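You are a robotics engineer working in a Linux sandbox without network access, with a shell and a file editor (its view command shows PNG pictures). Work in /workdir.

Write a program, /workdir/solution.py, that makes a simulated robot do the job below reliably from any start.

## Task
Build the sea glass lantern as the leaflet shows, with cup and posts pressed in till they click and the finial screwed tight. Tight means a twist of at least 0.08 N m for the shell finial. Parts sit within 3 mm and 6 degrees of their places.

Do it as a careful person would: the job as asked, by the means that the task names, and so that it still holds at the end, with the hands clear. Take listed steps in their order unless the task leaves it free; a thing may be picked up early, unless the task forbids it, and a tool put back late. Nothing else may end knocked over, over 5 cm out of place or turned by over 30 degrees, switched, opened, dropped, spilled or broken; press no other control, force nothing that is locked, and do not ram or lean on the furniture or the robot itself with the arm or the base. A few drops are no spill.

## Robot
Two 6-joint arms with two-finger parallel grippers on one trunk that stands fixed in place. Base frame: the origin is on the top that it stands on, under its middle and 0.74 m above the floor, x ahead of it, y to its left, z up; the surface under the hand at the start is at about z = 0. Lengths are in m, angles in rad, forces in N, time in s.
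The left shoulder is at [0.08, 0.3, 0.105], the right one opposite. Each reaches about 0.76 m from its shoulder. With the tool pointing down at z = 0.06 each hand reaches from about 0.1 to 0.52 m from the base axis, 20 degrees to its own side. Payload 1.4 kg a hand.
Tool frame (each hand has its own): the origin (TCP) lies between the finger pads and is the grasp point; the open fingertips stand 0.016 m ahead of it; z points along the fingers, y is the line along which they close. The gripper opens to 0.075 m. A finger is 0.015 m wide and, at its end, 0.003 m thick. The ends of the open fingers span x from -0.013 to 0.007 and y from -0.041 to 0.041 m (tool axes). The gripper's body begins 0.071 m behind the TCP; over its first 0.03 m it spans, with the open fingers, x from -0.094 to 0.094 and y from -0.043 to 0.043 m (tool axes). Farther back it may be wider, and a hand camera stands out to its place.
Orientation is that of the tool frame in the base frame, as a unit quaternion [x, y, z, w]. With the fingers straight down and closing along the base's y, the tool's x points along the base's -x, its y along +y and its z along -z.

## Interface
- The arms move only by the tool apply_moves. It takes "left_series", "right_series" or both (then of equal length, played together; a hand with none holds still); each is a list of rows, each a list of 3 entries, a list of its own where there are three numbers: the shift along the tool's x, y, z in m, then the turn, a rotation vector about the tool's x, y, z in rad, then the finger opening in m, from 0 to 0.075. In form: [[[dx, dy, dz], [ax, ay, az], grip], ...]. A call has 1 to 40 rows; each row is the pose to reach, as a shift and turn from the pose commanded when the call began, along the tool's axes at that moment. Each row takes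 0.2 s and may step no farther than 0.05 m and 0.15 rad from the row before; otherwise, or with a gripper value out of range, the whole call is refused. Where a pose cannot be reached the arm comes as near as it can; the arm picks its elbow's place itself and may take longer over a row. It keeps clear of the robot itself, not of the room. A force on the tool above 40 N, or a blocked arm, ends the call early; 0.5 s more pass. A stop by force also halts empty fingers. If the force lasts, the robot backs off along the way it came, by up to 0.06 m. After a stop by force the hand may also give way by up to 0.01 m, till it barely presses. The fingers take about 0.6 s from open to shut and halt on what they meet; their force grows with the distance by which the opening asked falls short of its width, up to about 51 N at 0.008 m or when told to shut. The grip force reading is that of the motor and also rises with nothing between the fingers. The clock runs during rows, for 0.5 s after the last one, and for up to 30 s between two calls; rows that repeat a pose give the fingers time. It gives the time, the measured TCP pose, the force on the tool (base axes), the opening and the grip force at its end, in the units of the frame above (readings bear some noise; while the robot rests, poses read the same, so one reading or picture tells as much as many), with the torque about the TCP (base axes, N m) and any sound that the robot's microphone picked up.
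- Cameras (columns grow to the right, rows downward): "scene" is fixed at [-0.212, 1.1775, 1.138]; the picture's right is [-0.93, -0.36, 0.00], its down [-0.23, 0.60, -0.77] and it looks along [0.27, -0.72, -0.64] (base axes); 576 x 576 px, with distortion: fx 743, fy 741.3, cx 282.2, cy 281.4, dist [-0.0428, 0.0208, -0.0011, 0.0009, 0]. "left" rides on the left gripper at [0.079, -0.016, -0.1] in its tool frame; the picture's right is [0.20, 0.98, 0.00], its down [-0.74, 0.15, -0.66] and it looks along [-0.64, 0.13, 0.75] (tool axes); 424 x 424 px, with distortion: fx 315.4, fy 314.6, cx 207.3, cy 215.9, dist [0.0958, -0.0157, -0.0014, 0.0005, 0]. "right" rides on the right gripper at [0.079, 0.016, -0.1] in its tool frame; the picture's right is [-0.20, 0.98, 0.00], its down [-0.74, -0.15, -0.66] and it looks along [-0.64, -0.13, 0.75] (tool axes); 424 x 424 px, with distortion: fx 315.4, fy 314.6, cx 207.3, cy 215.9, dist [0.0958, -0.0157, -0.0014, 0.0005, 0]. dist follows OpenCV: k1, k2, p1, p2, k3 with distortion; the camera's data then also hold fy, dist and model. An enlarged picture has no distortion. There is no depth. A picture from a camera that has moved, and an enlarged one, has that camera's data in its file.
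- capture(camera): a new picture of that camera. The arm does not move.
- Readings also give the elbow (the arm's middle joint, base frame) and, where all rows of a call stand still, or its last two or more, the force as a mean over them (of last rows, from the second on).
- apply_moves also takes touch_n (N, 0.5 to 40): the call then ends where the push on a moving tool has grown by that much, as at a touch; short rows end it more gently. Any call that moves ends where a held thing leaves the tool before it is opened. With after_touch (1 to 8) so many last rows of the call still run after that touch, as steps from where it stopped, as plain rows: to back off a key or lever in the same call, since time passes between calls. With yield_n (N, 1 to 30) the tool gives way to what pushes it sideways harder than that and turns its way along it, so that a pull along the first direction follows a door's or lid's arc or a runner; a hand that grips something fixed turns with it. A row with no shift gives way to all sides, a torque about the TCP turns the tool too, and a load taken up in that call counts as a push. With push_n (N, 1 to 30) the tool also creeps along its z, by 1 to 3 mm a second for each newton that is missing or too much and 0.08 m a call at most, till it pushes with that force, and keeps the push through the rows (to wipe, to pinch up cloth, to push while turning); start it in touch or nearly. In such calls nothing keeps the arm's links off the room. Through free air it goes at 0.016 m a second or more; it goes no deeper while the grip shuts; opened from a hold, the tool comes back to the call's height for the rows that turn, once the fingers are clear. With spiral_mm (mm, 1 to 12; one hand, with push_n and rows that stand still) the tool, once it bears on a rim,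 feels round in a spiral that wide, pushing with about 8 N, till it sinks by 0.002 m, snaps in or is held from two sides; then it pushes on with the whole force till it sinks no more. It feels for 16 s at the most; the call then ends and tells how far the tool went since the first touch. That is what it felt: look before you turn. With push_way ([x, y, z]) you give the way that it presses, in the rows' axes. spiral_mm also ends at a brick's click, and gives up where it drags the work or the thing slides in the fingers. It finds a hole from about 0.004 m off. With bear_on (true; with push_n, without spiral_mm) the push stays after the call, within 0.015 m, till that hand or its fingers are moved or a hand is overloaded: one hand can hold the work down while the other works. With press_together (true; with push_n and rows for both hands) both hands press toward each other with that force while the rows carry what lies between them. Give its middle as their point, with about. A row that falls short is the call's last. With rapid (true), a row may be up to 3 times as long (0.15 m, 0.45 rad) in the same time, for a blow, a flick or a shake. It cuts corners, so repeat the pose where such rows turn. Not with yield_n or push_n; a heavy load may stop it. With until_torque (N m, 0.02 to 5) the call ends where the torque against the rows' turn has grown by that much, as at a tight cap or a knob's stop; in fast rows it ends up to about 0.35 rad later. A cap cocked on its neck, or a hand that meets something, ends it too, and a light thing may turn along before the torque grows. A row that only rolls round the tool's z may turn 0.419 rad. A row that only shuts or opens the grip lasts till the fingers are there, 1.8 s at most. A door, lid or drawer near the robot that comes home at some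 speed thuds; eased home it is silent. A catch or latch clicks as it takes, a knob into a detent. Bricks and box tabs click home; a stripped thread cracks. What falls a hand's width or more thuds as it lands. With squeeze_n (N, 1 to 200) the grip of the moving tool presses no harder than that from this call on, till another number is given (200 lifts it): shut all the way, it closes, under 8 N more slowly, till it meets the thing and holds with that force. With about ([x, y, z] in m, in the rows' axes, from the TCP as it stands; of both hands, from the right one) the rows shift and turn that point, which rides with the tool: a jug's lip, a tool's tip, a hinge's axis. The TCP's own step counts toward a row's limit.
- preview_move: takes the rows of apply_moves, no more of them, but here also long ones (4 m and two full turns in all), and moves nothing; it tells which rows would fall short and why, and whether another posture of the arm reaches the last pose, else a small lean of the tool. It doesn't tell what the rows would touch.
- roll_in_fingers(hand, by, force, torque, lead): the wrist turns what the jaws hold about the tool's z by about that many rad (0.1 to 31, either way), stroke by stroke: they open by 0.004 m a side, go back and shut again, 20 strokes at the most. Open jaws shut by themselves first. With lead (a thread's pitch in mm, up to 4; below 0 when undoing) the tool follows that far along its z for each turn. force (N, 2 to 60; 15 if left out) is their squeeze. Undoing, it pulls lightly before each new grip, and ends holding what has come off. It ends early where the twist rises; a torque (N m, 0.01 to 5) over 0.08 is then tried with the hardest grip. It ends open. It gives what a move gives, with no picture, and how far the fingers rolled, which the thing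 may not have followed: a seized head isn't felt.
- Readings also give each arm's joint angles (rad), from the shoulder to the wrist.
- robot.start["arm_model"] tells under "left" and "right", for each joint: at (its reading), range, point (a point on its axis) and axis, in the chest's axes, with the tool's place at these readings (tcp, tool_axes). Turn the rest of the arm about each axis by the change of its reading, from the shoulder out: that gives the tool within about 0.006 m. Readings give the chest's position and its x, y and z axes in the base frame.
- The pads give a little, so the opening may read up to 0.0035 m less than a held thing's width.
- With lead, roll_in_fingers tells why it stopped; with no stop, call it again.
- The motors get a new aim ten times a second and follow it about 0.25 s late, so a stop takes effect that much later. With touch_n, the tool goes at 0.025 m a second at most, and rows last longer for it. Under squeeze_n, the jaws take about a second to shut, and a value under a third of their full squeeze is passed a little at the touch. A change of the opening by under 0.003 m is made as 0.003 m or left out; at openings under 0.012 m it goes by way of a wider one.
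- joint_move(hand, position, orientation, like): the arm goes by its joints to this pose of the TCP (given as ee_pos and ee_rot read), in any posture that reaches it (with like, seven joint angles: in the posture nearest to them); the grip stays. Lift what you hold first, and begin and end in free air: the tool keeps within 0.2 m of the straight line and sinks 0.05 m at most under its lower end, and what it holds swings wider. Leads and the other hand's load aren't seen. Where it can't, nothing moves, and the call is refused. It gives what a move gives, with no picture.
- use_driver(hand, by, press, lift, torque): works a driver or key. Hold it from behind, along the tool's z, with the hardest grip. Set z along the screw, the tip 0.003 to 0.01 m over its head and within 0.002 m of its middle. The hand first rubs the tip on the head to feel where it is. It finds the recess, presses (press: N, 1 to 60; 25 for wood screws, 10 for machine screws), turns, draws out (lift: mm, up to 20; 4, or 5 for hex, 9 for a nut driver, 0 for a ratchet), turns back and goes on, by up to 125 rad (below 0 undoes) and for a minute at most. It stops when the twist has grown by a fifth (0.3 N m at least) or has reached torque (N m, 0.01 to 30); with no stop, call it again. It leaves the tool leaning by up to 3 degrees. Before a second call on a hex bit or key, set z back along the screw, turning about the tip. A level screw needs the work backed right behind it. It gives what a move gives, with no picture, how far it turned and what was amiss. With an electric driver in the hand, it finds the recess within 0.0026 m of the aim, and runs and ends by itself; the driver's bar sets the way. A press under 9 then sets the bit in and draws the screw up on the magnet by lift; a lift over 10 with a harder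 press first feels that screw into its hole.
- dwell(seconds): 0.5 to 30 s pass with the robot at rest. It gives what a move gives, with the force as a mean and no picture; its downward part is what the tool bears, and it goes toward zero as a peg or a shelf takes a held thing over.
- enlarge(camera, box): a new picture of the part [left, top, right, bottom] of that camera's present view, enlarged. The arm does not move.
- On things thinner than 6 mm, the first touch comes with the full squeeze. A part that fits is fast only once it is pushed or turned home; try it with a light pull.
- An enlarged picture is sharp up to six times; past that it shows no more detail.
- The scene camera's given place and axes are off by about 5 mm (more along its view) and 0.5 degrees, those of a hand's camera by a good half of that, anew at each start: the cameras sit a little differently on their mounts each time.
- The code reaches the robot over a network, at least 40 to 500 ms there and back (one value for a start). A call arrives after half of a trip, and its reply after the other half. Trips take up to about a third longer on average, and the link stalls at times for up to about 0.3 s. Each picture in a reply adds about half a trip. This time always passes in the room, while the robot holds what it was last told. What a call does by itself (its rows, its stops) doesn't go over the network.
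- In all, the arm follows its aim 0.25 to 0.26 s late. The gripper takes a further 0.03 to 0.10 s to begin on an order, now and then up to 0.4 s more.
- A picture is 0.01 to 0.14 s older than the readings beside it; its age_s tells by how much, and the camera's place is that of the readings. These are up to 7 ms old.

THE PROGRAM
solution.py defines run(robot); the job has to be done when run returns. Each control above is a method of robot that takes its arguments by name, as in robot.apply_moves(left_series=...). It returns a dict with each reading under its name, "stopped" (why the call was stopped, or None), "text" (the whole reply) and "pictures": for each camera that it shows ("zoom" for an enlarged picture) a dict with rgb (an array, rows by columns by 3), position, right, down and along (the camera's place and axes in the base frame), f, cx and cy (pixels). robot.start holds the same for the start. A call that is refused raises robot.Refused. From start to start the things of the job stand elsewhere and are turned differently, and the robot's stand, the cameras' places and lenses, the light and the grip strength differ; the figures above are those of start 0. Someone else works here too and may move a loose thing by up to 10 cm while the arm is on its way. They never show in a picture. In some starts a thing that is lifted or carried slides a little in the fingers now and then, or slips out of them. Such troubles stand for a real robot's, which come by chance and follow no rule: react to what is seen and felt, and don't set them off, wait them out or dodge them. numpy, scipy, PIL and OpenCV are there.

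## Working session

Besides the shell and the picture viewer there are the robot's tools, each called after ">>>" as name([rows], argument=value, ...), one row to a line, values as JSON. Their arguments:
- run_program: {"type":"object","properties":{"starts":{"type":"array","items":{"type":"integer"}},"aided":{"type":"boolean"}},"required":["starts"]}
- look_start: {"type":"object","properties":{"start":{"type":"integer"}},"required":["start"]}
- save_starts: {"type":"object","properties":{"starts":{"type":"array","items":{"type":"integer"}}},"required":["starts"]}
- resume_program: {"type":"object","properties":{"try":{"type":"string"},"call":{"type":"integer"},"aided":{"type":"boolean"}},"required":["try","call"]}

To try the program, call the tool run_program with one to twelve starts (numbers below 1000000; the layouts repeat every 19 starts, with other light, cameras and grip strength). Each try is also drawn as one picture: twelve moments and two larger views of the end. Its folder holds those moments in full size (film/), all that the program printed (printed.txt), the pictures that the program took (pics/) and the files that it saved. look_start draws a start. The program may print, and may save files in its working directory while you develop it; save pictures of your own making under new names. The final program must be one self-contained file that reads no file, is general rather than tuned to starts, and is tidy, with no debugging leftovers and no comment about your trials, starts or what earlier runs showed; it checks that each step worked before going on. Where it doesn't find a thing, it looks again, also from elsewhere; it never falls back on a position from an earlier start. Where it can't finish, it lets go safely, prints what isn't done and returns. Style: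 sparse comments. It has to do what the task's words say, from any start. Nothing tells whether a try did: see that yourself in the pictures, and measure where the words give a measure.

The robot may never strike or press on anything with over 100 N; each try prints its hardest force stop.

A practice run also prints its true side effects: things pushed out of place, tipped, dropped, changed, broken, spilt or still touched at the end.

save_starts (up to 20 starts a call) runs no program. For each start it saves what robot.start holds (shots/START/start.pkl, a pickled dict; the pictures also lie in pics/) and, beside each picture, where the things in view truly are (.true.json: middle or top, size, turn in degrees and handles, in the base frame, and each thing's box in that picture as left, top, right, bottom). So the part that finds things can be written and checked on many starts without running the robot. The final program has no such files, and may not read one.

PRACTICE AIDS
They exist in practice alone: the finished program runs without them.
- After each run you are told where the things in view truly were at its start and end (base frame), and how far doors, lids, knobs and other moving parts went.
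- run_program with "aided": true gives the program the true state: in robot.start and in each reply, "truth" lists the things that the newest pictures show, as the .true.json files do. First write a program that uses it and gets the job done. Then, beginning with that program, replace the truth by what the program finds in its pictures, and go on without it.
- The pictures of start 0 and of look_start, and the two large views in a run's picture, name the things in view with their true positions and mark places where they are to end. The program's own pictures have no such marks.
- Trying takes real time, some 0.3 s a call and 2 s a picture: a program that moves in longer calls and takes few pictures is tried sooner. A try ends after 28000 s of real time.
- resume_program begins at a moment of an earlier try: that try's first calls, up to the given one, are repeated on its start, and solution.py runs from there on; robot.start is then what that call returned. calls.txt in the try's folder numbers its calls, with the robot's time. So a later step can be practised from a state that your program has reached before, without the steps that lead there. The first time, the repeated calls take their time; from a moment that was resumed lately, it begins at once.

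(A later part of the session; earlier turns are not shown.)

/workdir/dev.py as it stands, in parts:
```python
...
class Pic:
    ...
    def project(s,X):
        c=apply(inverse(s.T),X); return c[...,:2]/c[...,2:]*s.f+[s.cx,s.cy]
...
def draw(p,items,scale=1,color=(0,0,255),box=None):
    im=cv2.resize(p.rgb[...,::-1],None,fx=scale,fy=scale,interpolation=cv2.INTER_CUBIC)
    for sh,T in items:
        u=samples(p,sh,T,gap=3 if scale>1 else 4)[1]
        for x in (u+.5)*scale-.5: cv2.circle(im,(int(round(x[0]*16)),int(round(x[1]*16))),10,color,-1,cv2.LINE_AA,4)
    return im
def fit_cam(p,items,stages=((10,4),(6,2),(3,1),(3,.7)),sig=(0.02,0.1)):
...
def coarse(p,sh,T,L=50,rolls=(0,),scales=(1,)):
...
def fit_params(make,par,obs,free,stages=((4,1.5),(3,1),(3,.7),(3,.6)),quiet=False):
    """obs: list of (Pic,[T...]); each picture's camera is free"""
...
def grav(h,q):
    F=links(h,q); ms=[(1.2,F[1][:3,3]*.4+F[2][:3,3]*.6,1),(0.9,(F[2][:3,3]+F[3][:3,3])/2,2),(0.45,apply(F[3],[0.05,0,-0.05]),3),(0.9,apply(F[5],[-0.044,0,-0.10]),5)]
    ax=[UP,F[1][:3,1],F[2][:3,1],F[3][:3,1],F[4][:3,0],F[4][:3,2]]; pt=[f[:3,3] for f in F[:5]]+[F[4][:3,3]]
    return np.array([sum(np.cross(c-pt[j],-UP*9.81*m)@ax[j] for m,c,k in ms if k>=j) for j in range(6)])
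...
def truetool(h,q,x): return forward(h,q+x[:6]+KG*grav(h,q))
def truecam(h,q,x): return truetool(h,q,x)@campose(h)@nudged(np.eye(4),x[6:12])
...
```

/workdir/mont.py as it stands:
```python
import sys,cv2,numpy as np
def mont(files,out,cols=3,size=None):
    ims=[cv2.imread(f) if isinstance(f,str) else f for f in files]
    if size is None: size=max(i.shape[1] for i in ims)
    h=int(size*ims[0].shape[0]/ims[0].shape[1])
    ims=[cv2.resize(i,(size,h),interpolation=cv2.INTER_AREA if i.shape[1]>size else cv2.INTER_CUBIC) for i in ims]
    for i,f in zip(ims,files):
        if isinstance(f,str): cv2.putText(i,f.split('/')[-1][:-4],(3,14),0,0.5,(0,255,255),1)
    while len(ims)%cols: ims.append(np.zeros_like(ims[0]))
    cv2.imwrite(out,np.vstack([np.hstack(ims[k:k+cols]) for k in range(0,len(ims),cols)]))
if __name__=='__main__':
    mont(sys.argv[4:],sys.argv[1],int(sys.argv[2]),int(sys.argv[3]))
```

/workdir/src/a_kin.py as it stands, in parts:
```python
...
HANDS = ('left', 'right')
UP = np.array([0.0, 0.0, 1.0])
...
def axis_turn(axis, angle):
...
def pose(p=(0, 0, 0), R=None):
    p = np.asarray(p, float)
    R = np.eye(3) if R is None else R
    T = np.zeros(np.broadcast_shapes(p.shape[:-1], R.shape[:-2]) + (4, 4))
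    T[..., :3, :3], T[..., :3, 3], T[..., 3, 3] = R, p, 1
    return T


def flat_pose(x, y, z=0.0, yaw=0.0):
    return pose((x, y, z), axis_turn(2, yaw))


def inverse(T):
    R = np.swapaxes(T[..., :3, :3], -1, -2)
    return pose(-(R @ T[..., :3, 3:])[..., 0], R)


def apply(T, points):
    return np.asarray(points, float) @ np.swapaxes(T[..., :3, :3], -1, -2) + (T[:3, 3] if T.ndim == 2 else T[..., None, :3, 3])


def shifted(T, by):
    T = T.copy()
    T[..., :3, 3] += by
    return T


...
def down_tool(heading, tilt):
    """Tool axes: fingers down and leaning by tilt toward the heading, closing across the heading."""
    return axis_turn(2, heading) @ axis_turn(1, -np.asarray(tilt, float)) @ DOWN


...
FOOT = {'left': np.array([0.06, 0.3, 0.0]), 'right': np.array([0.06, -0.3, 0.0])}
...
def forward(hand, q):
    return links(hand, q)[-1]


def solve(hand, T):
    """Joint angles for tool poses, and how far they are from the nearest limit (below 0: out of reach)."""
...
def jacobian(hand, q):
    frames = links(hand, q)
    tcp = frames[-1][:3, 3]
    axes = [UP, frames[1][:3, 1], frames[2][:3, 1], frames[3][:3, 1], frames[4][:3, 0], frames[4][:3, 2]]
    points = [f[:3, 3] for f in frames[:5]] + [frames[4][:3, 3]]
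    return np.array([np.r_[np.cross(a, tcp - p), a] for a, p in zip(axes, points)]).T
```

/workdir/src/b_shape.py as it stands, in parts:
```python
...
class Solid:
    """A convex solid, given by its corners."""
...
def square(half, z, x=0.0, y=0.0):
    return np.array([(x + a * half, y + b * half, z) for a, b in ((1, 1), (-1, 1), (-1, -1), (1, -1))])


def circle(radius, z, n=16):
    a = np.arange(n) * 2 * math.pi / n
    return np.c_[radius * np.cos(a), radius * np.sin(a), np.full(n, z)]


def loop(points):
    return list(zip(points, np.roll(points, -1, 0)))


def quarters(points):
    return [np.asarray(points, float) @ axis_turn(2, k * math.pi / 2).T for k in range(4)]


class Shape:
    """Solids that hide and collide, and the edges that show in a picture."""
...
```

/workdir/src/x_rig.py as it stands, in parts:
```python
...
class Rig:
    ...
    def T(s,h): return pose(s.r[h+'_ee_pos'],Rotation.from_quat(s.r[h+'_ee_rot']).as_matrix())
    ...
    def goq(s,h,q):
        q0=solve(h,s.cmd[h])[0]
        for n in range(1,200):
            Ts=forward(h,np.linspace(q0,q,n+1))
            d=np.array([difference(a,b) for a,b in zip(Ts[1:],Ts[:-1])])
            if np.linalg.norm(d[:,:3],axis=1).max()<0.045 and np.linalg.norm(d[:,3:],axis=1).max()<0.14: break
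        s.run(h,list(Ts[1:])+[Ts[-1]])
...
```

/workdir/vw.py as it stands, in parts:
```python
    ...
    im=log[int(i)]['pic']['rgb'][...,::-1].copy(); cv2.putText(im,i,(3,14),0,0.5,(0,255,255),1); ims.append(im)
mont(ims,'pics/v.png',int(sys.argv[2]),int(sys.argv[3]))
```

```bash
cd /workdir
cat > t_grip.py <<'E'
exec(open('dev.py').read())
log,_=pickle.load(open('runs/006_start5/log.pkl','rb'))
ims=[]
for i in (0,4,6,1,3,7):
    l=log[i]; p=Pic(l['pic']); Tt=truetool('right',l['q']['right'],np.zeros(12))
    ax=[(1,2,0),(1,2,0),(0,2,1),(0,1,2),(0,1,2)][i//2]; off={0:-0.0,1:0.0,2:-0.065}[ax[2]]
    a=np.arange(580)/2300-0.126; bb=np.arange(580)/2300-(0.22 if ax[1]==2 else 0.126)
    P=np.zeros((580,580,3)); P[...,ax[0]]=a[None]; P[...,ax[1]]=bb[:,None]; P[...,ax[2]]=off
    uv=p.project(apply(Tt,P.reshape(-1,3))).reshape(580,580,2).astype(np.float32)
    im=cv2.remap((255*(p.rgb[...,::-1]/255.)**0.6).astype(np.uint8),uv[...,0],uv[...,1],cv2.INTER_CUBIC); g=im.copy()
    for v in range(-220,201,20):
        x=int(round((v/1000-a[0])*2300)); y=int(round((v/1000-bb[0])*2300))
        cv2.line(g,(x,0),(x,580),(255,255,0) if v else (0,0,255),1); cv2.line(g,(0,y),(580,y),(255,255,0) if v else (0,0,255),1)
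        cv2.putText(im,str(v),(x+1,572),0,0.35,(0,0,0),1); cv2.putText(im,str(v),(1,y-2),0,0.35,(0,0,0),1)
    ims.append(cv2.addWeighted(im,0.7,g,0.3,0)); print(i,l['tag'],apply(inverse(Tt),p.T[:3,3]),l['gap']['right'])
mont(ims,'pics/v.png',3,580)
E
python3 t_grip.py
```

```text
0 grip (1, 0, 0) 0.075 [ 0.9332  0.02   -0.0792] 0.075
4 grip (0, 1, 0) 0.075 [-0.0226  0.9066 -0.078 ] 0.075
6 grip (0, 0, 1) 0.075 [-0.0434 -0.0612  0.5677] 0.075
1 grip (1, 0, 0) 0.0 [ 0.9325  0.015  -0.0794] 0.0
3 grip (-1, 0, 0) 0.0 [-0.934   0.0139 -0.0859] 0.0
7 grip (0, 0, 1) 0.0 [-0.0424 -0.0638  0.5676] 0.0
```

View /workdir/pics/v.png

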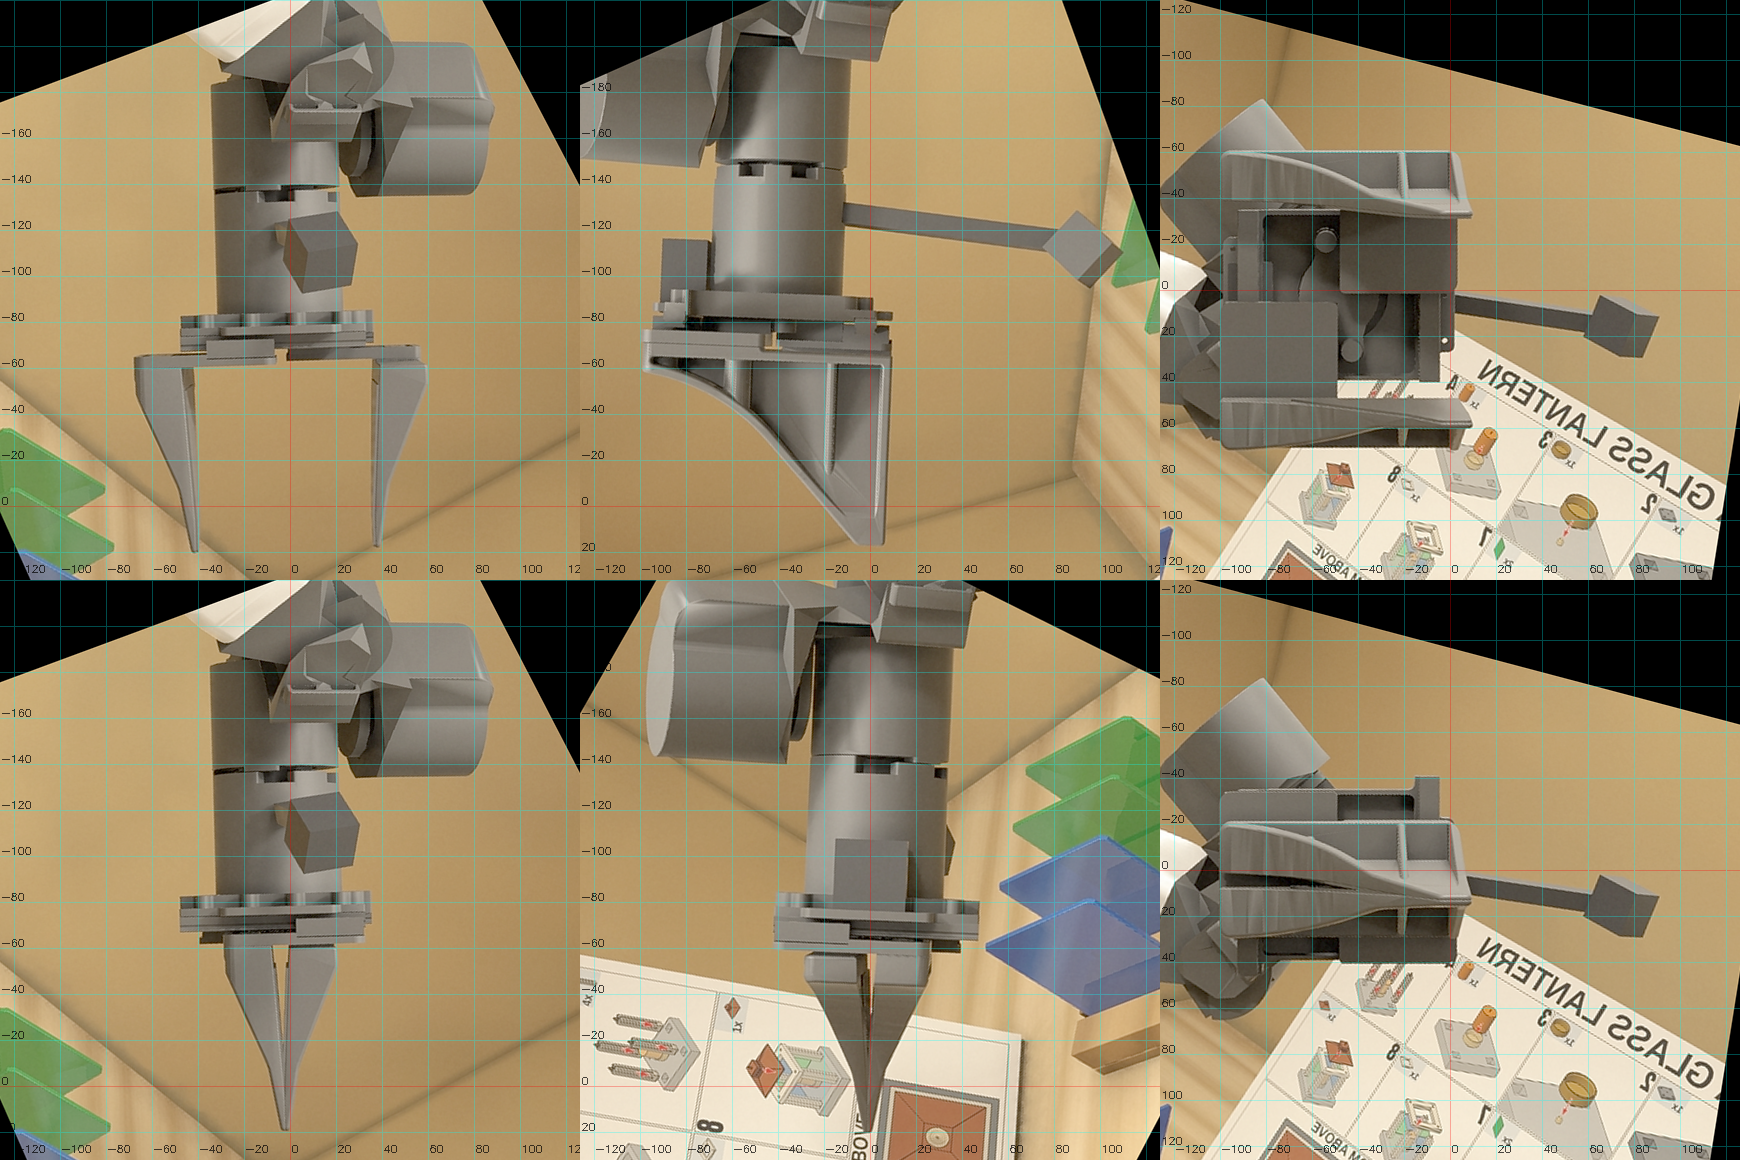

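```bash
cd /workdir
cat > t_dims.py <<'E'
exec(open('dev.py').read())
log,truth=pickle.load(open('runs/005_start4/log.pkl','rb')); X=pickle.load(open('cal005.pkl','rb'))
def post(g,ht,hc,gi,go,c,hk,pr,pz,tr,w):
    sol=[box((-c,c),(-c,c),(0,hk)),Solid(np.vstack([circle(pr,hk),circle(pr,pz),circle(tr,0.124)]))]; ed=[]
    lo=np.array([(g,g),(w,g),(w,w),(g,w)]); hi=np.array([(gi,gi),(go,gi),(go,go),(gi,go)])
    for A in quarters(np.vstack([np.c_[lo,[0]*4],np.c_[lo,[hc]*4],np.c_[hi,[ht]*4]])):
        sol.append(Solid(A)); ed+=list(zip(A[1:4],A[5:8]))+list(zip(A[4:8],A[8:]))+loop(A[8:])+loop(A[4:8])
    return Shape(sol,ed,rings=[(tr,0.124)],cones=[(pr,hk,pr,pz),(pr,pz,tr,0.124)])
def roof(e0,e1,c,z0,z1,pr,pt):
    sol=[Solid(np.vstack([square(.055,e0),square(.055,e1),square(c,z0)])),box((-c,c),(-c,c),(z0,z1)),Solid(np.vstack([circle(pr,z1),circle(pr,pt)]))]
    ed=loop(square(.055,e1))+loop(square(.055,e0))+list(zip(square(.055,e1),square(c,z0)))+loop(square(c,z0))+loop(square(c,z1))+list(zip(square(c,z0),square(c,z1)))
    return Shape(sol,ed,rings=[(pr,pt),(pr,z1)],cones=[(pr,z1,pr,pt)])
def frame(H,i,a,w):
    sol=[Solid(A) for A in quarters(list(itertools.product((i,.061),(-.061,.061),(0,H))))]
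    ed=loop(square(.061,H))+loop(square(i,H))+loop(square(.061,0))+loop(square(i,0))+list(zip(square(.061,0),square(.061,H)))+list(zip(square(i,0),square(i,H)))
    for c in square(a,H): ed+=loop(square(w,H,c[0],c[1]))
    return Shape(sol,ed)
def cup(ri,z0,zf,rf,ro=0.0235,H=0.024):
    sol=[Solid(np.vstack([circle(ro,z0,32),circle(ro,zf,32)])),Solid(np.vstack([circle(rf,0),circle(rf,z0)]))]
    o,n=circle(ro,0,24),circle(ri+0.0003,0,24)
    sol+=[Solid([p+z*UP for p in (o[k],o[k-1],n[k],n[k-1]) for z in (z0,H)]) for k in range(24)]
    return Shape(sol,rings=[(ro,H),(ri,H),(ro,z0),(ri,zf),(rf,0)],cones=[(ro,z0,ro,H)])
def candle(H,r=0.02): return Shape([Solid(np.vstack([circle(r,0,32),circle(r,H,32)]))],rings=[(r,H),(r,0)],cones=[(r,0,r,H),(0.0007,H,0.0007,0.05)])
def pane(w,t,c,H=0.098):
    P=[(w,0),(w,H-c),(w-c,H),(c-w,H),(-w,H-c),(-w,0)]; A,B=[np.array([(x,y,z) for x,z in P]) for y in (-t,t)]
    return Shape([Solid(np.vstack([A,B]))],loop(A)+loop(B))
def finial(rc,hc,r1,z1,r2,z2,z3,rt,H=0.044):
    prof=[(rc,0),(rc,hc),(r1,z1),(r2,z2),(r2,z3),(rt,H)]
    return Shape([Solid(np.vstack([circle(r,z,24) for r,z in prof[a:b]])) for a,b in ((0,2),(1,6))],rings=[(rc,0),(rc,hc)],cones=[a+b for a,b in zip(prof,prof[1:])])
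jobs={'corner post':(post,dict(g=.002,ht=.115,hc=.110,gi=.004,go=.0095,c=.004,hk=.112,pr=.003,pz=.119,tr=.0012,w=.01),'w'),
 'lantern roof':(roof,dict(e0=.006,e1=.008,c=.016,z0=.034,z1=.051,pr=.003,pt=.059),''),
 'top frame':(frame,dict(H=.012,i=.038,a=.048,w=.0036),''),
 'candle cup':(cup,dict(ri=.0215,z0=.007,zf=.011,rf=.014),''),
 'votive candle':(candle,dict(H=.044),''),
 'sea glass pane':(pane,dict(w=.0435,t=.0015,c=.003),'w'),
 'shell finial':(finial,dict(rc=.0125,hc=.011,r1=.0125,z1=.0115,r2=.014,z2=.015,z3=.023,rt=.001),'')}
ims=[]
for name in sys.argv[1:] or jobs:
    mk,par,fixed=jobs[name]; t=[t for t in truth if t['name']==name][0]; T=flat_pose(*t['centre'][:2],t['foot_top_z'][0],np.radians(t['yaw']))
    if name=='shell finial': T=pose(t['centre'],axis_turn(2,np.radians(t['yaw']))@axis_turn(0,np.pi/2))@pose((0,0,-.022))
    obs=[]; sh=mk(**par)
    for i,l in enumerate(log):
        if l['tag'].startswith(name) and l['zoom'] and i not in (12,94,100,104,74):
            h=l['cam']; p=Pic(l['pic']); p.T=truecam(h,l['q'][h],X[h]); p.T0=p.T.copy()
            if name=='shell finial' and not obs:
                sc=[]
                for k in range(4):
                    Tk=pose(t['centre'],axis_turn(2,np.radians(t['yaw']+90*k))@axis_turn(0,np.pi/2))@pose((0,0,-.022)); sc.append((coarse(p,sh,Tk,80),k,Tk)); p.T=p.T0.copy()
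                print([round(s[0],2) for s in sc]); T=max(sc)[2]
            try: c=coarse(p,sh,T,80,np.radians([-1,0,1]),(.97,1,1.03)); r=fit_cam(p,[(sh,T)],sig=(0.006,0.01))
            except Exception as e: continue
            if r[0]>0.4: obs.append((p,[T]))
    print(name,len(obs))
    for k in range(2): par=fit_params(mk,par,obs,[f for f in par if f!=fixed],quiet=k==0)
    ims+=[draw(p,[(mk(**par),T)]) for p,_ in (obs[-4:-2] if name=='corner post' else obs[1:3])]
mont(ims,'pics/v.png',4 ,424)
E
python3 t_dims.py
```

```text
corner post 9
rms 0.28 inl 0.78 g=1.93(0.01) ht=114.03(0.01) hc=110.05(0.02) gi=3.36(0.01) go=8.59(0.01) c=4.00(3.00) hk=111.95(3.00) pr=2.88(0.01) pz=121.01(0.07) tr=1.17(0.01)
lantern roof 5
rms 0.35 inl 0.85 e0=9.52(1.33) e1=9.58(1.33) c=17.01(0.01) z0=30.67(1.33) z1=50.38(1.33) pr=2.90(0.02) pt=58.04(1.33)
top frame 5
rms 0.27 inl 0.78 H=11.71(0.05) i=39.21(0.01) a=48.09(0.02) w=3.67(0.02)
candle cup 8
rms 0.43 inl 0.67 ri=21.92(0.01) z0=5.92(0.02) zf=10.22(0.02) rf=15.08(0.05)
votive candle 5
rms 0.34 inl 0.79 H=46.39(0.08)
sea glass pane 4
rms 0.42 inl 0.69 t=1.44(0.01) c=2.91(0.09)
[np.float64(0.43), np.float64(0.44), np.float64(0.34), np.float64(0.88)]
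shell finial 4
rms 0.45 inl 0.78 rc=12.43(0.28) hc=11.13(0.25) r1=7.37(0.96) z1=9.75(0.49) r2=14.59(0.33) z2=19.10(0.47) z3=20.64(0.48) rt=1.08(0.60)
```

View /workdir/pics/v.png

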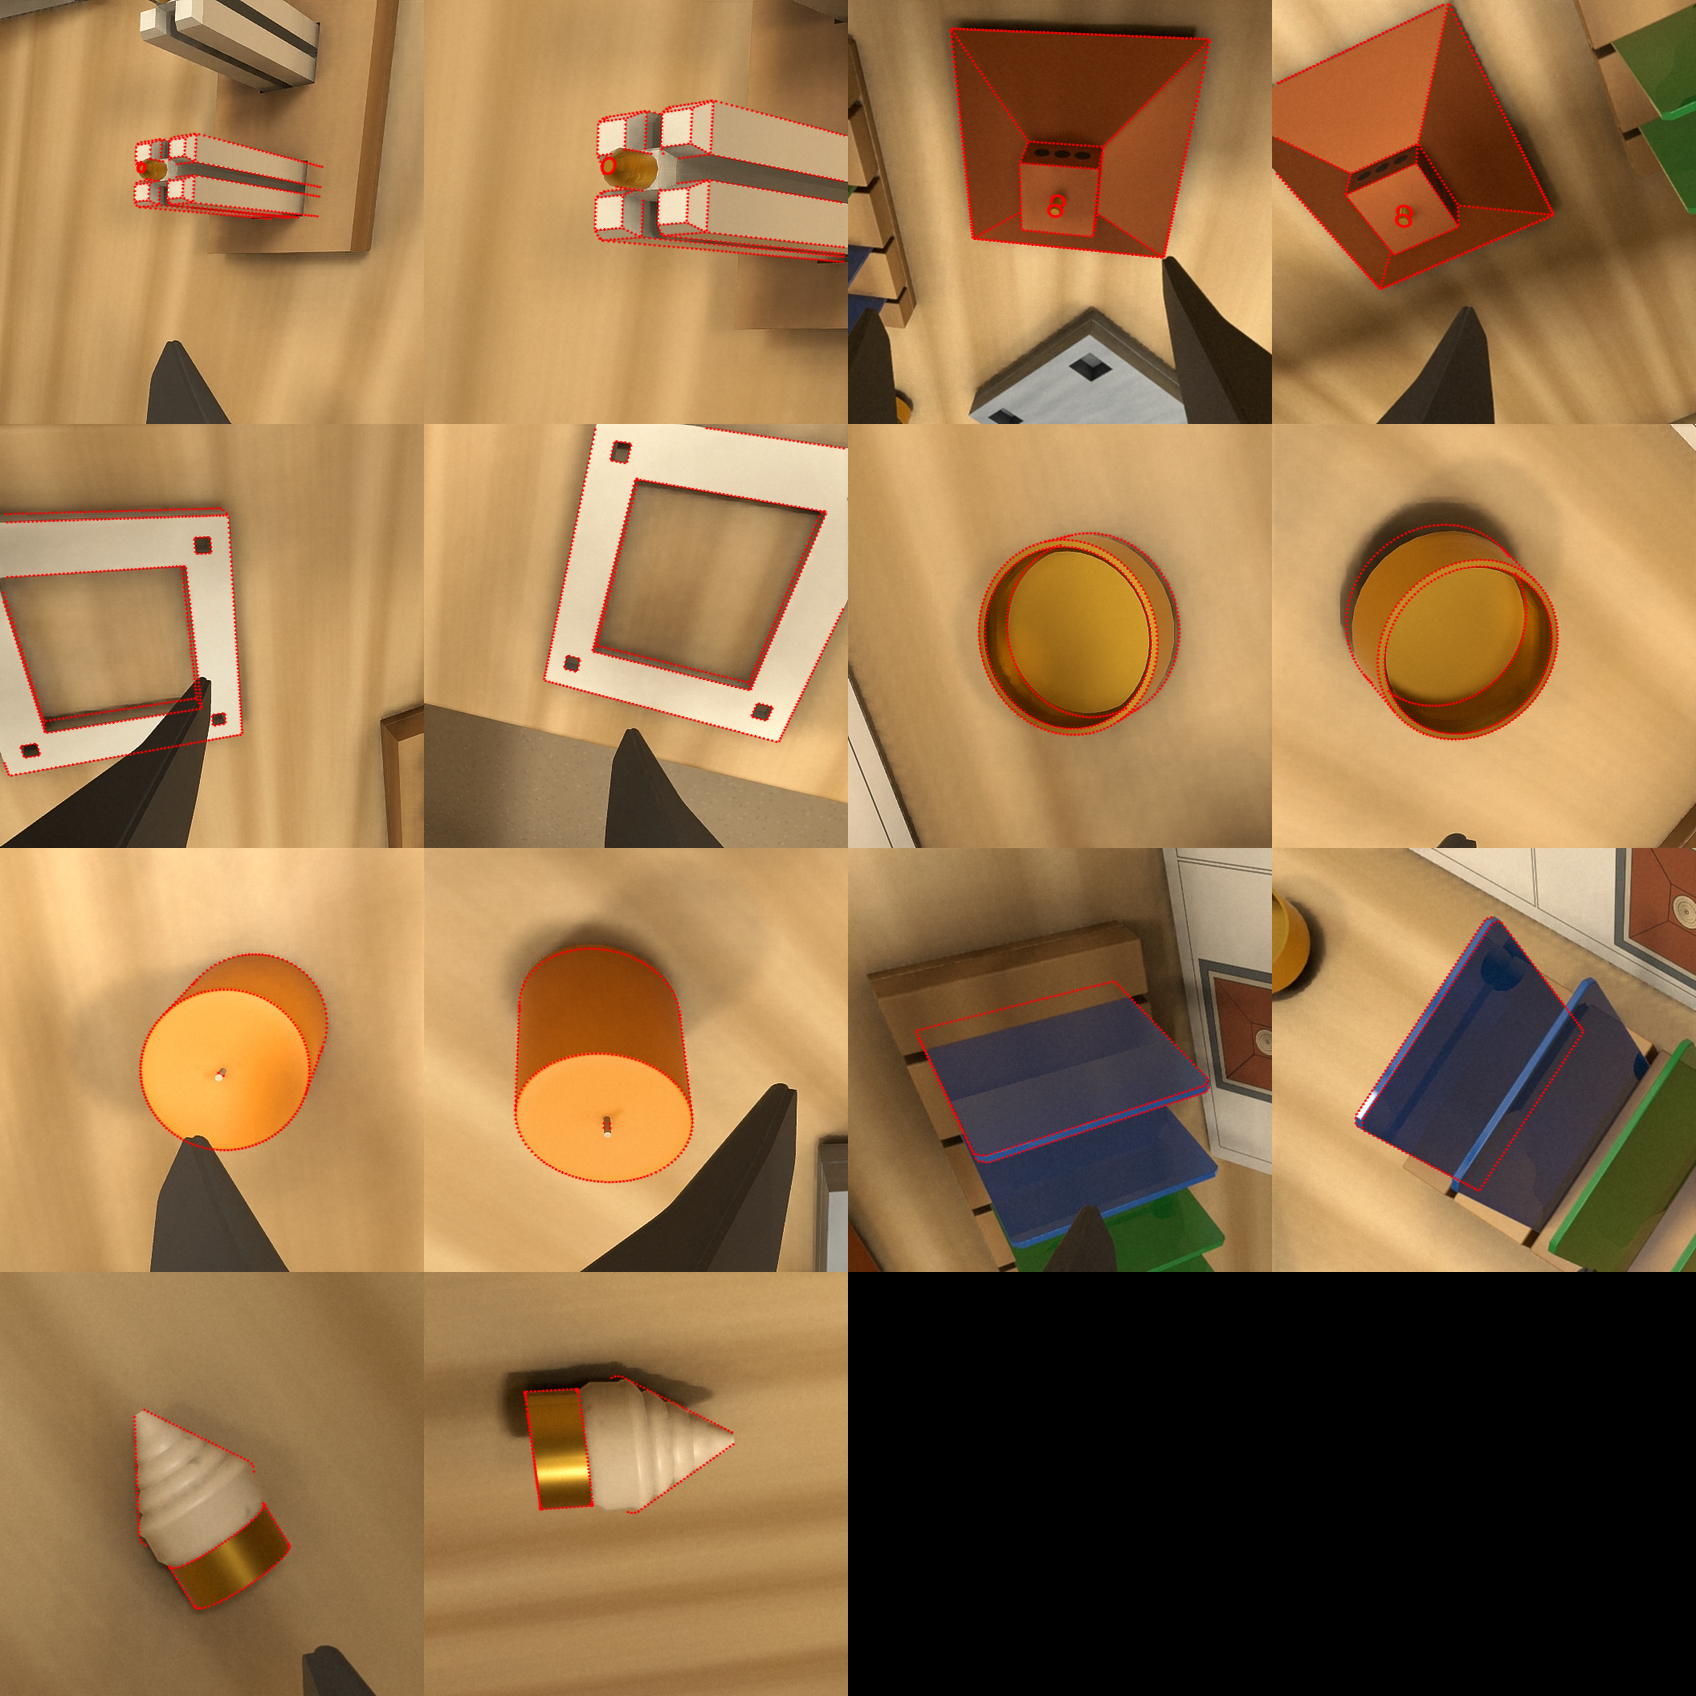

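```bash
cd /workdir
cat > t_fric.py <<'E'
exec(open('dev.py').read())
for run in ('004_start1','004_start4','005_start4'):
    log=pickle.load(open(f'runs/{run}/log.pkl','rb'))[0]
    for h in HANDS:
        o=[l for l in log if l['cam']==h and not l['zoom'] and l['tag'] not in('grip','own')]
        q=np.array([l['q'][h] for l in o]); c=np.array([solve(h,l['cmd'][h])[0] for l in o]); lag=(c-q)[1:]; d=np.sign(np.diff(c,axis=0)); G=np.array([grav(h,x) for x in q])[1:]
        out=[]
        for j in range(6):
            ok=abs(lag[:,j])<0.05; A=np.c_[d[:,j],np.ones(len(d)),G[:,j]*(j in(1,2,3,4))][ok]; x=np.linalg.lstsq(A,lag[ok,j],rcond=None)[0]; out.append('%5.1f %5.1f %5.1f (%.1f)'%(*(x*1000),np.std(lag[ok,j]-A@x)*1000))
        print(run,h[0],'|'.join(out))
E
python3 t_fric.py
cat > src/x_fric.py <<'E'
def run(robot):
    g=Rig(robot); out=[]
    home={h:solve(h,pose(FOOT[h]+[0.28,-0.1*np.sign(FOOT[h][1]),0.23],down_tool(-0.3*np.sign(FOOT[h][1]),0.6)))[0] for h in HANDS}
    for h in HANDS:
        g.run(h,[shifted(g.cmd[h],[-0.02,0,0.02]),shifted(g.cmd[h],[-0.04,0,0.035])]); g.goq(h,home[h])
    steps=[0.03]+[-0.003]*8+[0.003]*8+[-0.02,0.02,-0.02,0.02,-0.012,0.012,-0.012,0.012,0,-0.03,0,0]
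    for h in HANDS:
        c=home[h].copy()
        for k,s in enumerate(steps):
            c=c+s*np.array([1,1,-1,1,1,1]); g.run(h,[forward(h,c)]*(1 if s else 5)); out.append((h,c.copy(),g.q(h),solve(h,g.T(h))[0],g.r[h+'_force'],g.r[h+'_ft_torque']))
    pickle.dump(out,open('log.pkl','wb'))
E
cat src/a_kin.py src/x_rig.py src/x_fric.py > solution.py
```

```text
004_start1 l   4.3   0.9   0.0 (3.3)|  8.9   5.6  -1.3 (4.2)| 10.5   1.8  -1.1 (4.8)| 11.0 -11.7  12.7 (6.2)|  8.8  -0.7  -5.6 (2.9)|  5.5   2.1   0.0 (9.6)
004_start1 r   2.6   1.2   0.0 (4.3)|  4.6  -0.5   0.9 (4.3)|  9.2 -17.7   3.5 (4.5)|  6.0  -4.5   4.7 (6.3)|  7.5   1.5   1.1 (2.8)|  5.4  -2.0   0.0 (9.0)
004_start4 l   5.8  -0.0   0.0 (3.7)|  8.3  -0.9  -0.1 (3.4)|  8.8  53.5 -10.3 (4.4)|  9.7 -12.4  11.5 (5.3)|  8.7  -0.2  -5.0 (2.9)|  6.5  -0.2   0.0 (4.3)
004_start4 r   5.8  -0.2   0.0 (3.7)|  5.7   2.5   0.3 (3.3)|  9.4 -43.5   8.1 (4.3)|  7.2   2.7  -2.0 (4.3)|  9.6  -0.1   4.1 (2.3)|  5.8   0.4   0.0 (4.9)
005_start4 l   5.1  -0.9   0.0 (4.9)|  8.9  -3.3   0.6 (5.2)|  6.4 -38.7   8.4 (7.7)|  6.5   2.5  -4.6 (7.8)|  6.6   0.6 -18.6 (6.6)|  6.9  -1.8   0.0 (5.0)
005_start4 r   5.5   0.7   0.0 (10.7)|  6.3  -0.7   1.4 (5.2)| 10.0 192.9 -38.9 (11.6)| -0.4  17.7 -30.9 (13.4)|  7.1  -1.1  -7.5 (2.9)|  7.6  -3.3   0.0 (5.2)
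```

>>> run_program(starts=[3,12])

```text
start 3: the program ran to its end; ended at 74 s after 62 calls; force stops 0; side effects: none; picture: runs/007_start3/film.png
truly, at the start (base frame, m): lantern base middle [0.184, -0.022, 0.017], turned -82.0 degrees; sea glass pane middle [0.425, -0.232, 0.057], turned -9.0 degrees; sea glass pane middle [0.412, -0.311, 0.057], turned -9.0 degrees; sea glass pane middle [0.419, -0.271, 0.057], turned -9.0 degrees; sea glass pane middle [0.406, -0.35, 0.057], turned -9.0 degrees; votive candle middle [0.16, 0.22, 0.025], turned 99.0 degrees; top frame middle [0.219, 0.346, 0.006], turned 151.0 degrees; lantern roof middle [0.402, -0.033, 0.03], turned 85.0 degrees; corner post middle [0.456, 0.254, 0.07], turned -109.0 degrees; corner post middle [0.44, 0.206, 0.07], turned -109.0 degrees; corner post middle [0.424, 0.159, 0.07], turned -109.0 degrees; corner post middle [0.408, 0.111, 0.07], turned -109.0 degrees; candle cup middle [0.292, 0.125, 0.012], turned -119.0 degrees; shell finial middle [0.292, -0.211, 0.014], turned -61.0 degrees; pane block middle [0.416, -0.291, 0.013], turned -99.0 degrees; post block middle [0.432, 0.182, 0.014], turned -109.0 degrees
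truly, at the end (base frame, m): lantern base middle [0.184, -0.022, 0.017], turned -82.0 degrees; sea glass pane middle [0.425, -0.232, 0.057], turned -9.0 degrees; sea glass pane middle [0.412, -0.311, 0.057], turned -9.0 degrees; sea glass pane middle [0.419, -0.271, 0.057], turned -9.0 degrees; votive candle middle [0.16, 0.22, 0.025], turned 99.0 degrees; top frame middle [0.219, 0.346, 0.006], turned 151.0 degrees; lantern roof middle [0.402, -0.033, 0.03], turned 85.0 degrees; corner post middle [0.456, 0.254, 0.07], turned -109.0 degrees; corner post middle [0.44, 0.206, 0.07], turned -109.0 degrees; corner post middle [0.424, 0.159, 0.07], turned -109.0 degrees; corner post middle [0.408, 0.111, 0.07], turned -109.0 degrees; candle cup middle [0.292, 0.125, 0.012], turned -119.0 degrees; shell finial middle [0.292, -0.211, 0.014], turned -61.0 degrees; post block middle [0.432, 0.182, 0.014], turned -109.0 degrees; pane block middle [0.416, -0.291, 0.013], turned -99.0 degrees; lantern leaflet middle [0.606, -0.042, 0.133], turned -90.0 degrees

start 12: the program ran to its end; ended at 55 s after 62 calls; force stops 0; side effects: none; picture: runs/007_start12/film.png
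truly, at the start (base frame, m): lantern base middle [0.381, -0.127, 0.017], turned 169.0 degrees; sea glass pane middle [0.448, -0.296, 0.057], turned -17.0 degrees; sea glass pane middle [0.425, -0.373, 0.057], turned -17.0 degrees; sea glass pane middle [0.436, -0.335, 0.057], turned -17.0 degrees; sea glass pane middle [0.414, -0.411, 0.057], turned -17.0 degrees; votive candle middle [0.546, 0.243, 0.025], turned -154.0 degrees; top frame middle [0.261, 0.264, 0.006], turned -137.0 degrees; lantern roof middle [0.192, -0.197, 0.03], turned 81.0 degrees; corner post middle [0.404, 0.284, 0.07], turned -92.0 degrees; corner post middle [0.403, 0.234, 0.07], turned -92.0 degrees; corner post middle [0.401, 0.184, 0.07], turned -92.0 degrees; corner post middle [0.399, 0.134, 0.07], turned -92.0 degrees; candle cup middle [0.203, -0.01, 0.012], turned -116.0 degrees; shell finial middle [0.296, -0.374, 0.014], turned 127.0 degrees; pane block middle [0.431, -0.354, 0.013], turned -107.0 degrees; post block middle [0.402, 0.209, 0.014], turned -92.0 degrees
truly, at the end (base frame, m): lantern base middle [0.381, -0.127, 0.017], turned 169.0 degrees; sea glass pane middle [0.448, -0.296, 0.057], turned -17.0 degrees; sea glass pane middle [0.436, -0.335, 0.057], turned -17.0 degrees; votive candle middle [0.546, 0.243, 0.025], turned -154.0 degrees; top frame middle [0.261, 0.264, 0.006], turned -137.0 degrees; lantern roof middle [0.192, -0.197, 0.03], turned 81.0 degrees; corner post middle [0.404, 0.284, 0.07], turned -92.0 degrees; corner post middle [0.403, 0.234, 0.07], turned -92.0 degrees; corner post middle [0.401, 0.184, 0.07], turned -92.0 degrees; corner post middle [0.399, 0.134, 0.07], turned -92.0 degrees; candle cup middle [0.203, -0.01, 0.012],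 turned -116.0 degrees; shell finial middle [0.296, -0.374, 0.014], turned 127.0 degrees; post block middle [0.402, 0.209, 0.014], turned -92.0 degrees; pane block middle [0.431, -0.354, 0.013], turned -107.0 degrees; lantern leaflet middle [0.619, -0.09, 0.133], turned -90.0 degrees; thumb nut middle [0.545, 0.51, 0.008], turned 90.0 degrees
```

```bash
cd /workdir; cat > t_fric2.py <<'E'
exec(open('dev.py').read())
np.set_printoptions(precision=0,formatter={'float':lambda x:'%4.0f'%x})
L=[pickle.load(open(f'runs/007_start{s}/log.pkl','rb')) for s in (3,12)]
n=len(L[0])//2
for k in range(n):
    print('%2d'%k,*[(l[k+o][1]-l[k+o][2])*1000*[1,1,-1,1,1,1] for l in L for o in (0,n)])
for l in L:
  for o in (0,n):
    h=l[o][0]; lag=np.array([x[1]-x[2] for x in l[o:o+n]]); tau=np.array([jacobian(h,x[2]).T@np.r_[x[4],x[5]] for x in l[o:o+n]])
    print('kp',[round(np.polyfit(lag[:,j],tau[:,j],1)[0]) for j in range(6)],'q vs pose noise',np.std([x[2]-x[3] for x in l[o:o+n]],0)*1e4)
E
python3 t_fric2.py
```

```text
 0 [   9    3   -1   -3    8    6] [   3    6   11    6    9    7] [   2   10   16   11   11    9] [   6    6   13    7    2    5]
 1 [   4   -0   -4   -6    5    1] [   0    3    6    3    6    4] [  -1    7   13    8    8    5] [   3    3   10    4    0    2]
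 2 [   4   -3   -7   -9    2   -2] [  -2   -0    3    0    4    1] [  -3    4   10    5    7    2] [   3   -0    7    1   -3   -3]
 3 [   1   -6   -8  -10   -1   -1] [  -3   -3   -1   -3    1   -0] [  -4    1    7    2    4    2] [  -1   -1    4   -2    0   -2]
 4 [  -2   -6   -6   -6   -1   -1] [  -4   -6   -3   -5   -2   -3] [  -5   -2    4   -1    1   -1] [  -1   -4   -1   -5   -3   -5]
 5 [  -3   -5   -6   -6   -4   -4] [  -2   -9   -6   -8   -3   -3] [  -8   -5    1   -4    2    1] [   3   -7   -2   -6   -6   -8]
 6 [  -6   -6   -5   -7    2   -2] [  -2  -12   -9  -11   -8   -6] [  -6   -8   -2   -7   -3   -2] [  -2  -10   -5   -9   -8   -4]
 7 [  -9   -9   -8   -8    1    1] [  -5   -4   -3   -5   -7   -4] [  -4   -6   -3   -3   -6   -1] [  -1   -9   -6  -10  -11   -7]
 8 [ -10   -9   -8  -10   -0    1] [  -6   -7   -6   -8   -3   -7] [  -8   -5   -6   -6    1   -2] [  -2   -7   -8   -8   -8   -7]
 9 [  -7   -4   -3   -5    1    4] [  -5   -4   -1   -3    0   -2] [  -5   -2   -3   -3    4    1] [   1   -4   -3   -5   -5   -4]
10 [  -6   -1   -0   -2    6    7] [  -2   -1    2   -2    1   -1] [  -4   -1   -0    0    7    4] [   4   -1   -2   -2   -6   -2]
11 [  -5    2    3    1    7    8] [   0    2    5    1    4    1] [  -1    2    3    3    9    5] [   3    2    1    1   -3    1]
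12 [  -3    5    6    4   12   13] [   1    5    8    4    7    4] [  -0    3    4    2    6    8] [   4    5    6    4    2    4]
13 [  -2    8    9    7   11   11] [   0    4    7    2    8    3] [   1    6    7    5    8    7] [   4    8    9    7    3    5]
14 [   1   11   12   10    7   10] [  -2    7   10    5   11    6] [  -1    2    9    3   11    9] [   7    9   10    8    1    4]
15 [   2    7   12    6    8   10] [   1    5   10    8    4    6] [   2    5   12    6    5    8] [   3    5   10    6    6    6]
16 [  -4   10   15    9   13   13] [   3    6   11    4    7    7] [   2    1    8    4    8    9] [   8    6    9    6    2    3]
17 [  -8  -10   -5   -6   -2    2] [  -5  -10   -9   -9   -8   -4] [ -11  -10  -11   -7    4    2] [  -5   -8   -7   -6   -8   -6]
18 [   2    6   11    6   10    9] [   3    8   11    6    9    9] [   3   10    8    9    4    6] [   1   12   15    7    7    5]
19 [  -6   -7   -5   -6   -7    0] [  -5   -7   -4   -4   -8   -6] [  -8  -10   -9   -9   -0   -2] [  -4   -8   -5   -6  -10   -6]
20 [   3    6    9    4    8    8] [   4   10   15    6    7    5] [   5    8    9    4    3    6] [   3   12   15    6    7    3]
21 [  -9   -4   -1   -3   -1   -1] [  -4   -2    3   -5   -2   -3] [  -2   -4   -1   -5   -2    1] [  -4   -4    1   -5   -5   -7]
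22 [   3    6    9    9    4    9] [   3   10   15    7    9    5] [   3    1    8    2    6    9] [   3    8   11    7    5    2]
23 [  -9   -4   -3   -3    5    4] [  -4   -2    3   -5   -3   -5] [  -3   -6   -3   -3   -1    4] [  -1   -6   -3   -6   -7   -9]
24 [   3    5    8    4    3    4] [   3    3    8    1    7    5] [   3    5    8    4    6    8] [   6    5    8    2    2    2]
25 [   3    5    8    6    3    4] [   3    3    8    1    9    5] [   3    5    8    4    6    8] [   4    5    8    2    2    2]
26 [  -9  -17  -15   -9   -8   -1] [  -7  -17  -14  -12   -9   -6] [  -9  -10  -10   -9   -3   -5] [  -3   -8   -7   -5  -13   -6]
27 [  -7  -17  -15   -9   -8   -1] [  -7  -15  -14  -12   -9   -6] [  -9  -10  -10   -9   -3   -5] [  -3   -8   -5   -7  -13   -6]
28 [  -7  -17  -15   -9   -8   -1] [  -7  -15  -14  -12   -9   -6] [  -9  -10   -8   -9   -3   -5] [  -3   -8   -5   -7  -13   -6]
kp [-21, 33, -78, 61, -18, -3] q vs pose noise [  11   12   14   10   15   13]
kp [-64, 25, -82, 71, -19, 0] q vs pose noise [  10   11   11   12   14   11]
kp [-43, 49, -130, 101, -20, -2] q vs pose noise [   9   10   11    9   13    9]
kp [-46, 40, -129, 104, -18, 0] q vs pose noise [   9    8   12   11   13    9]
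```

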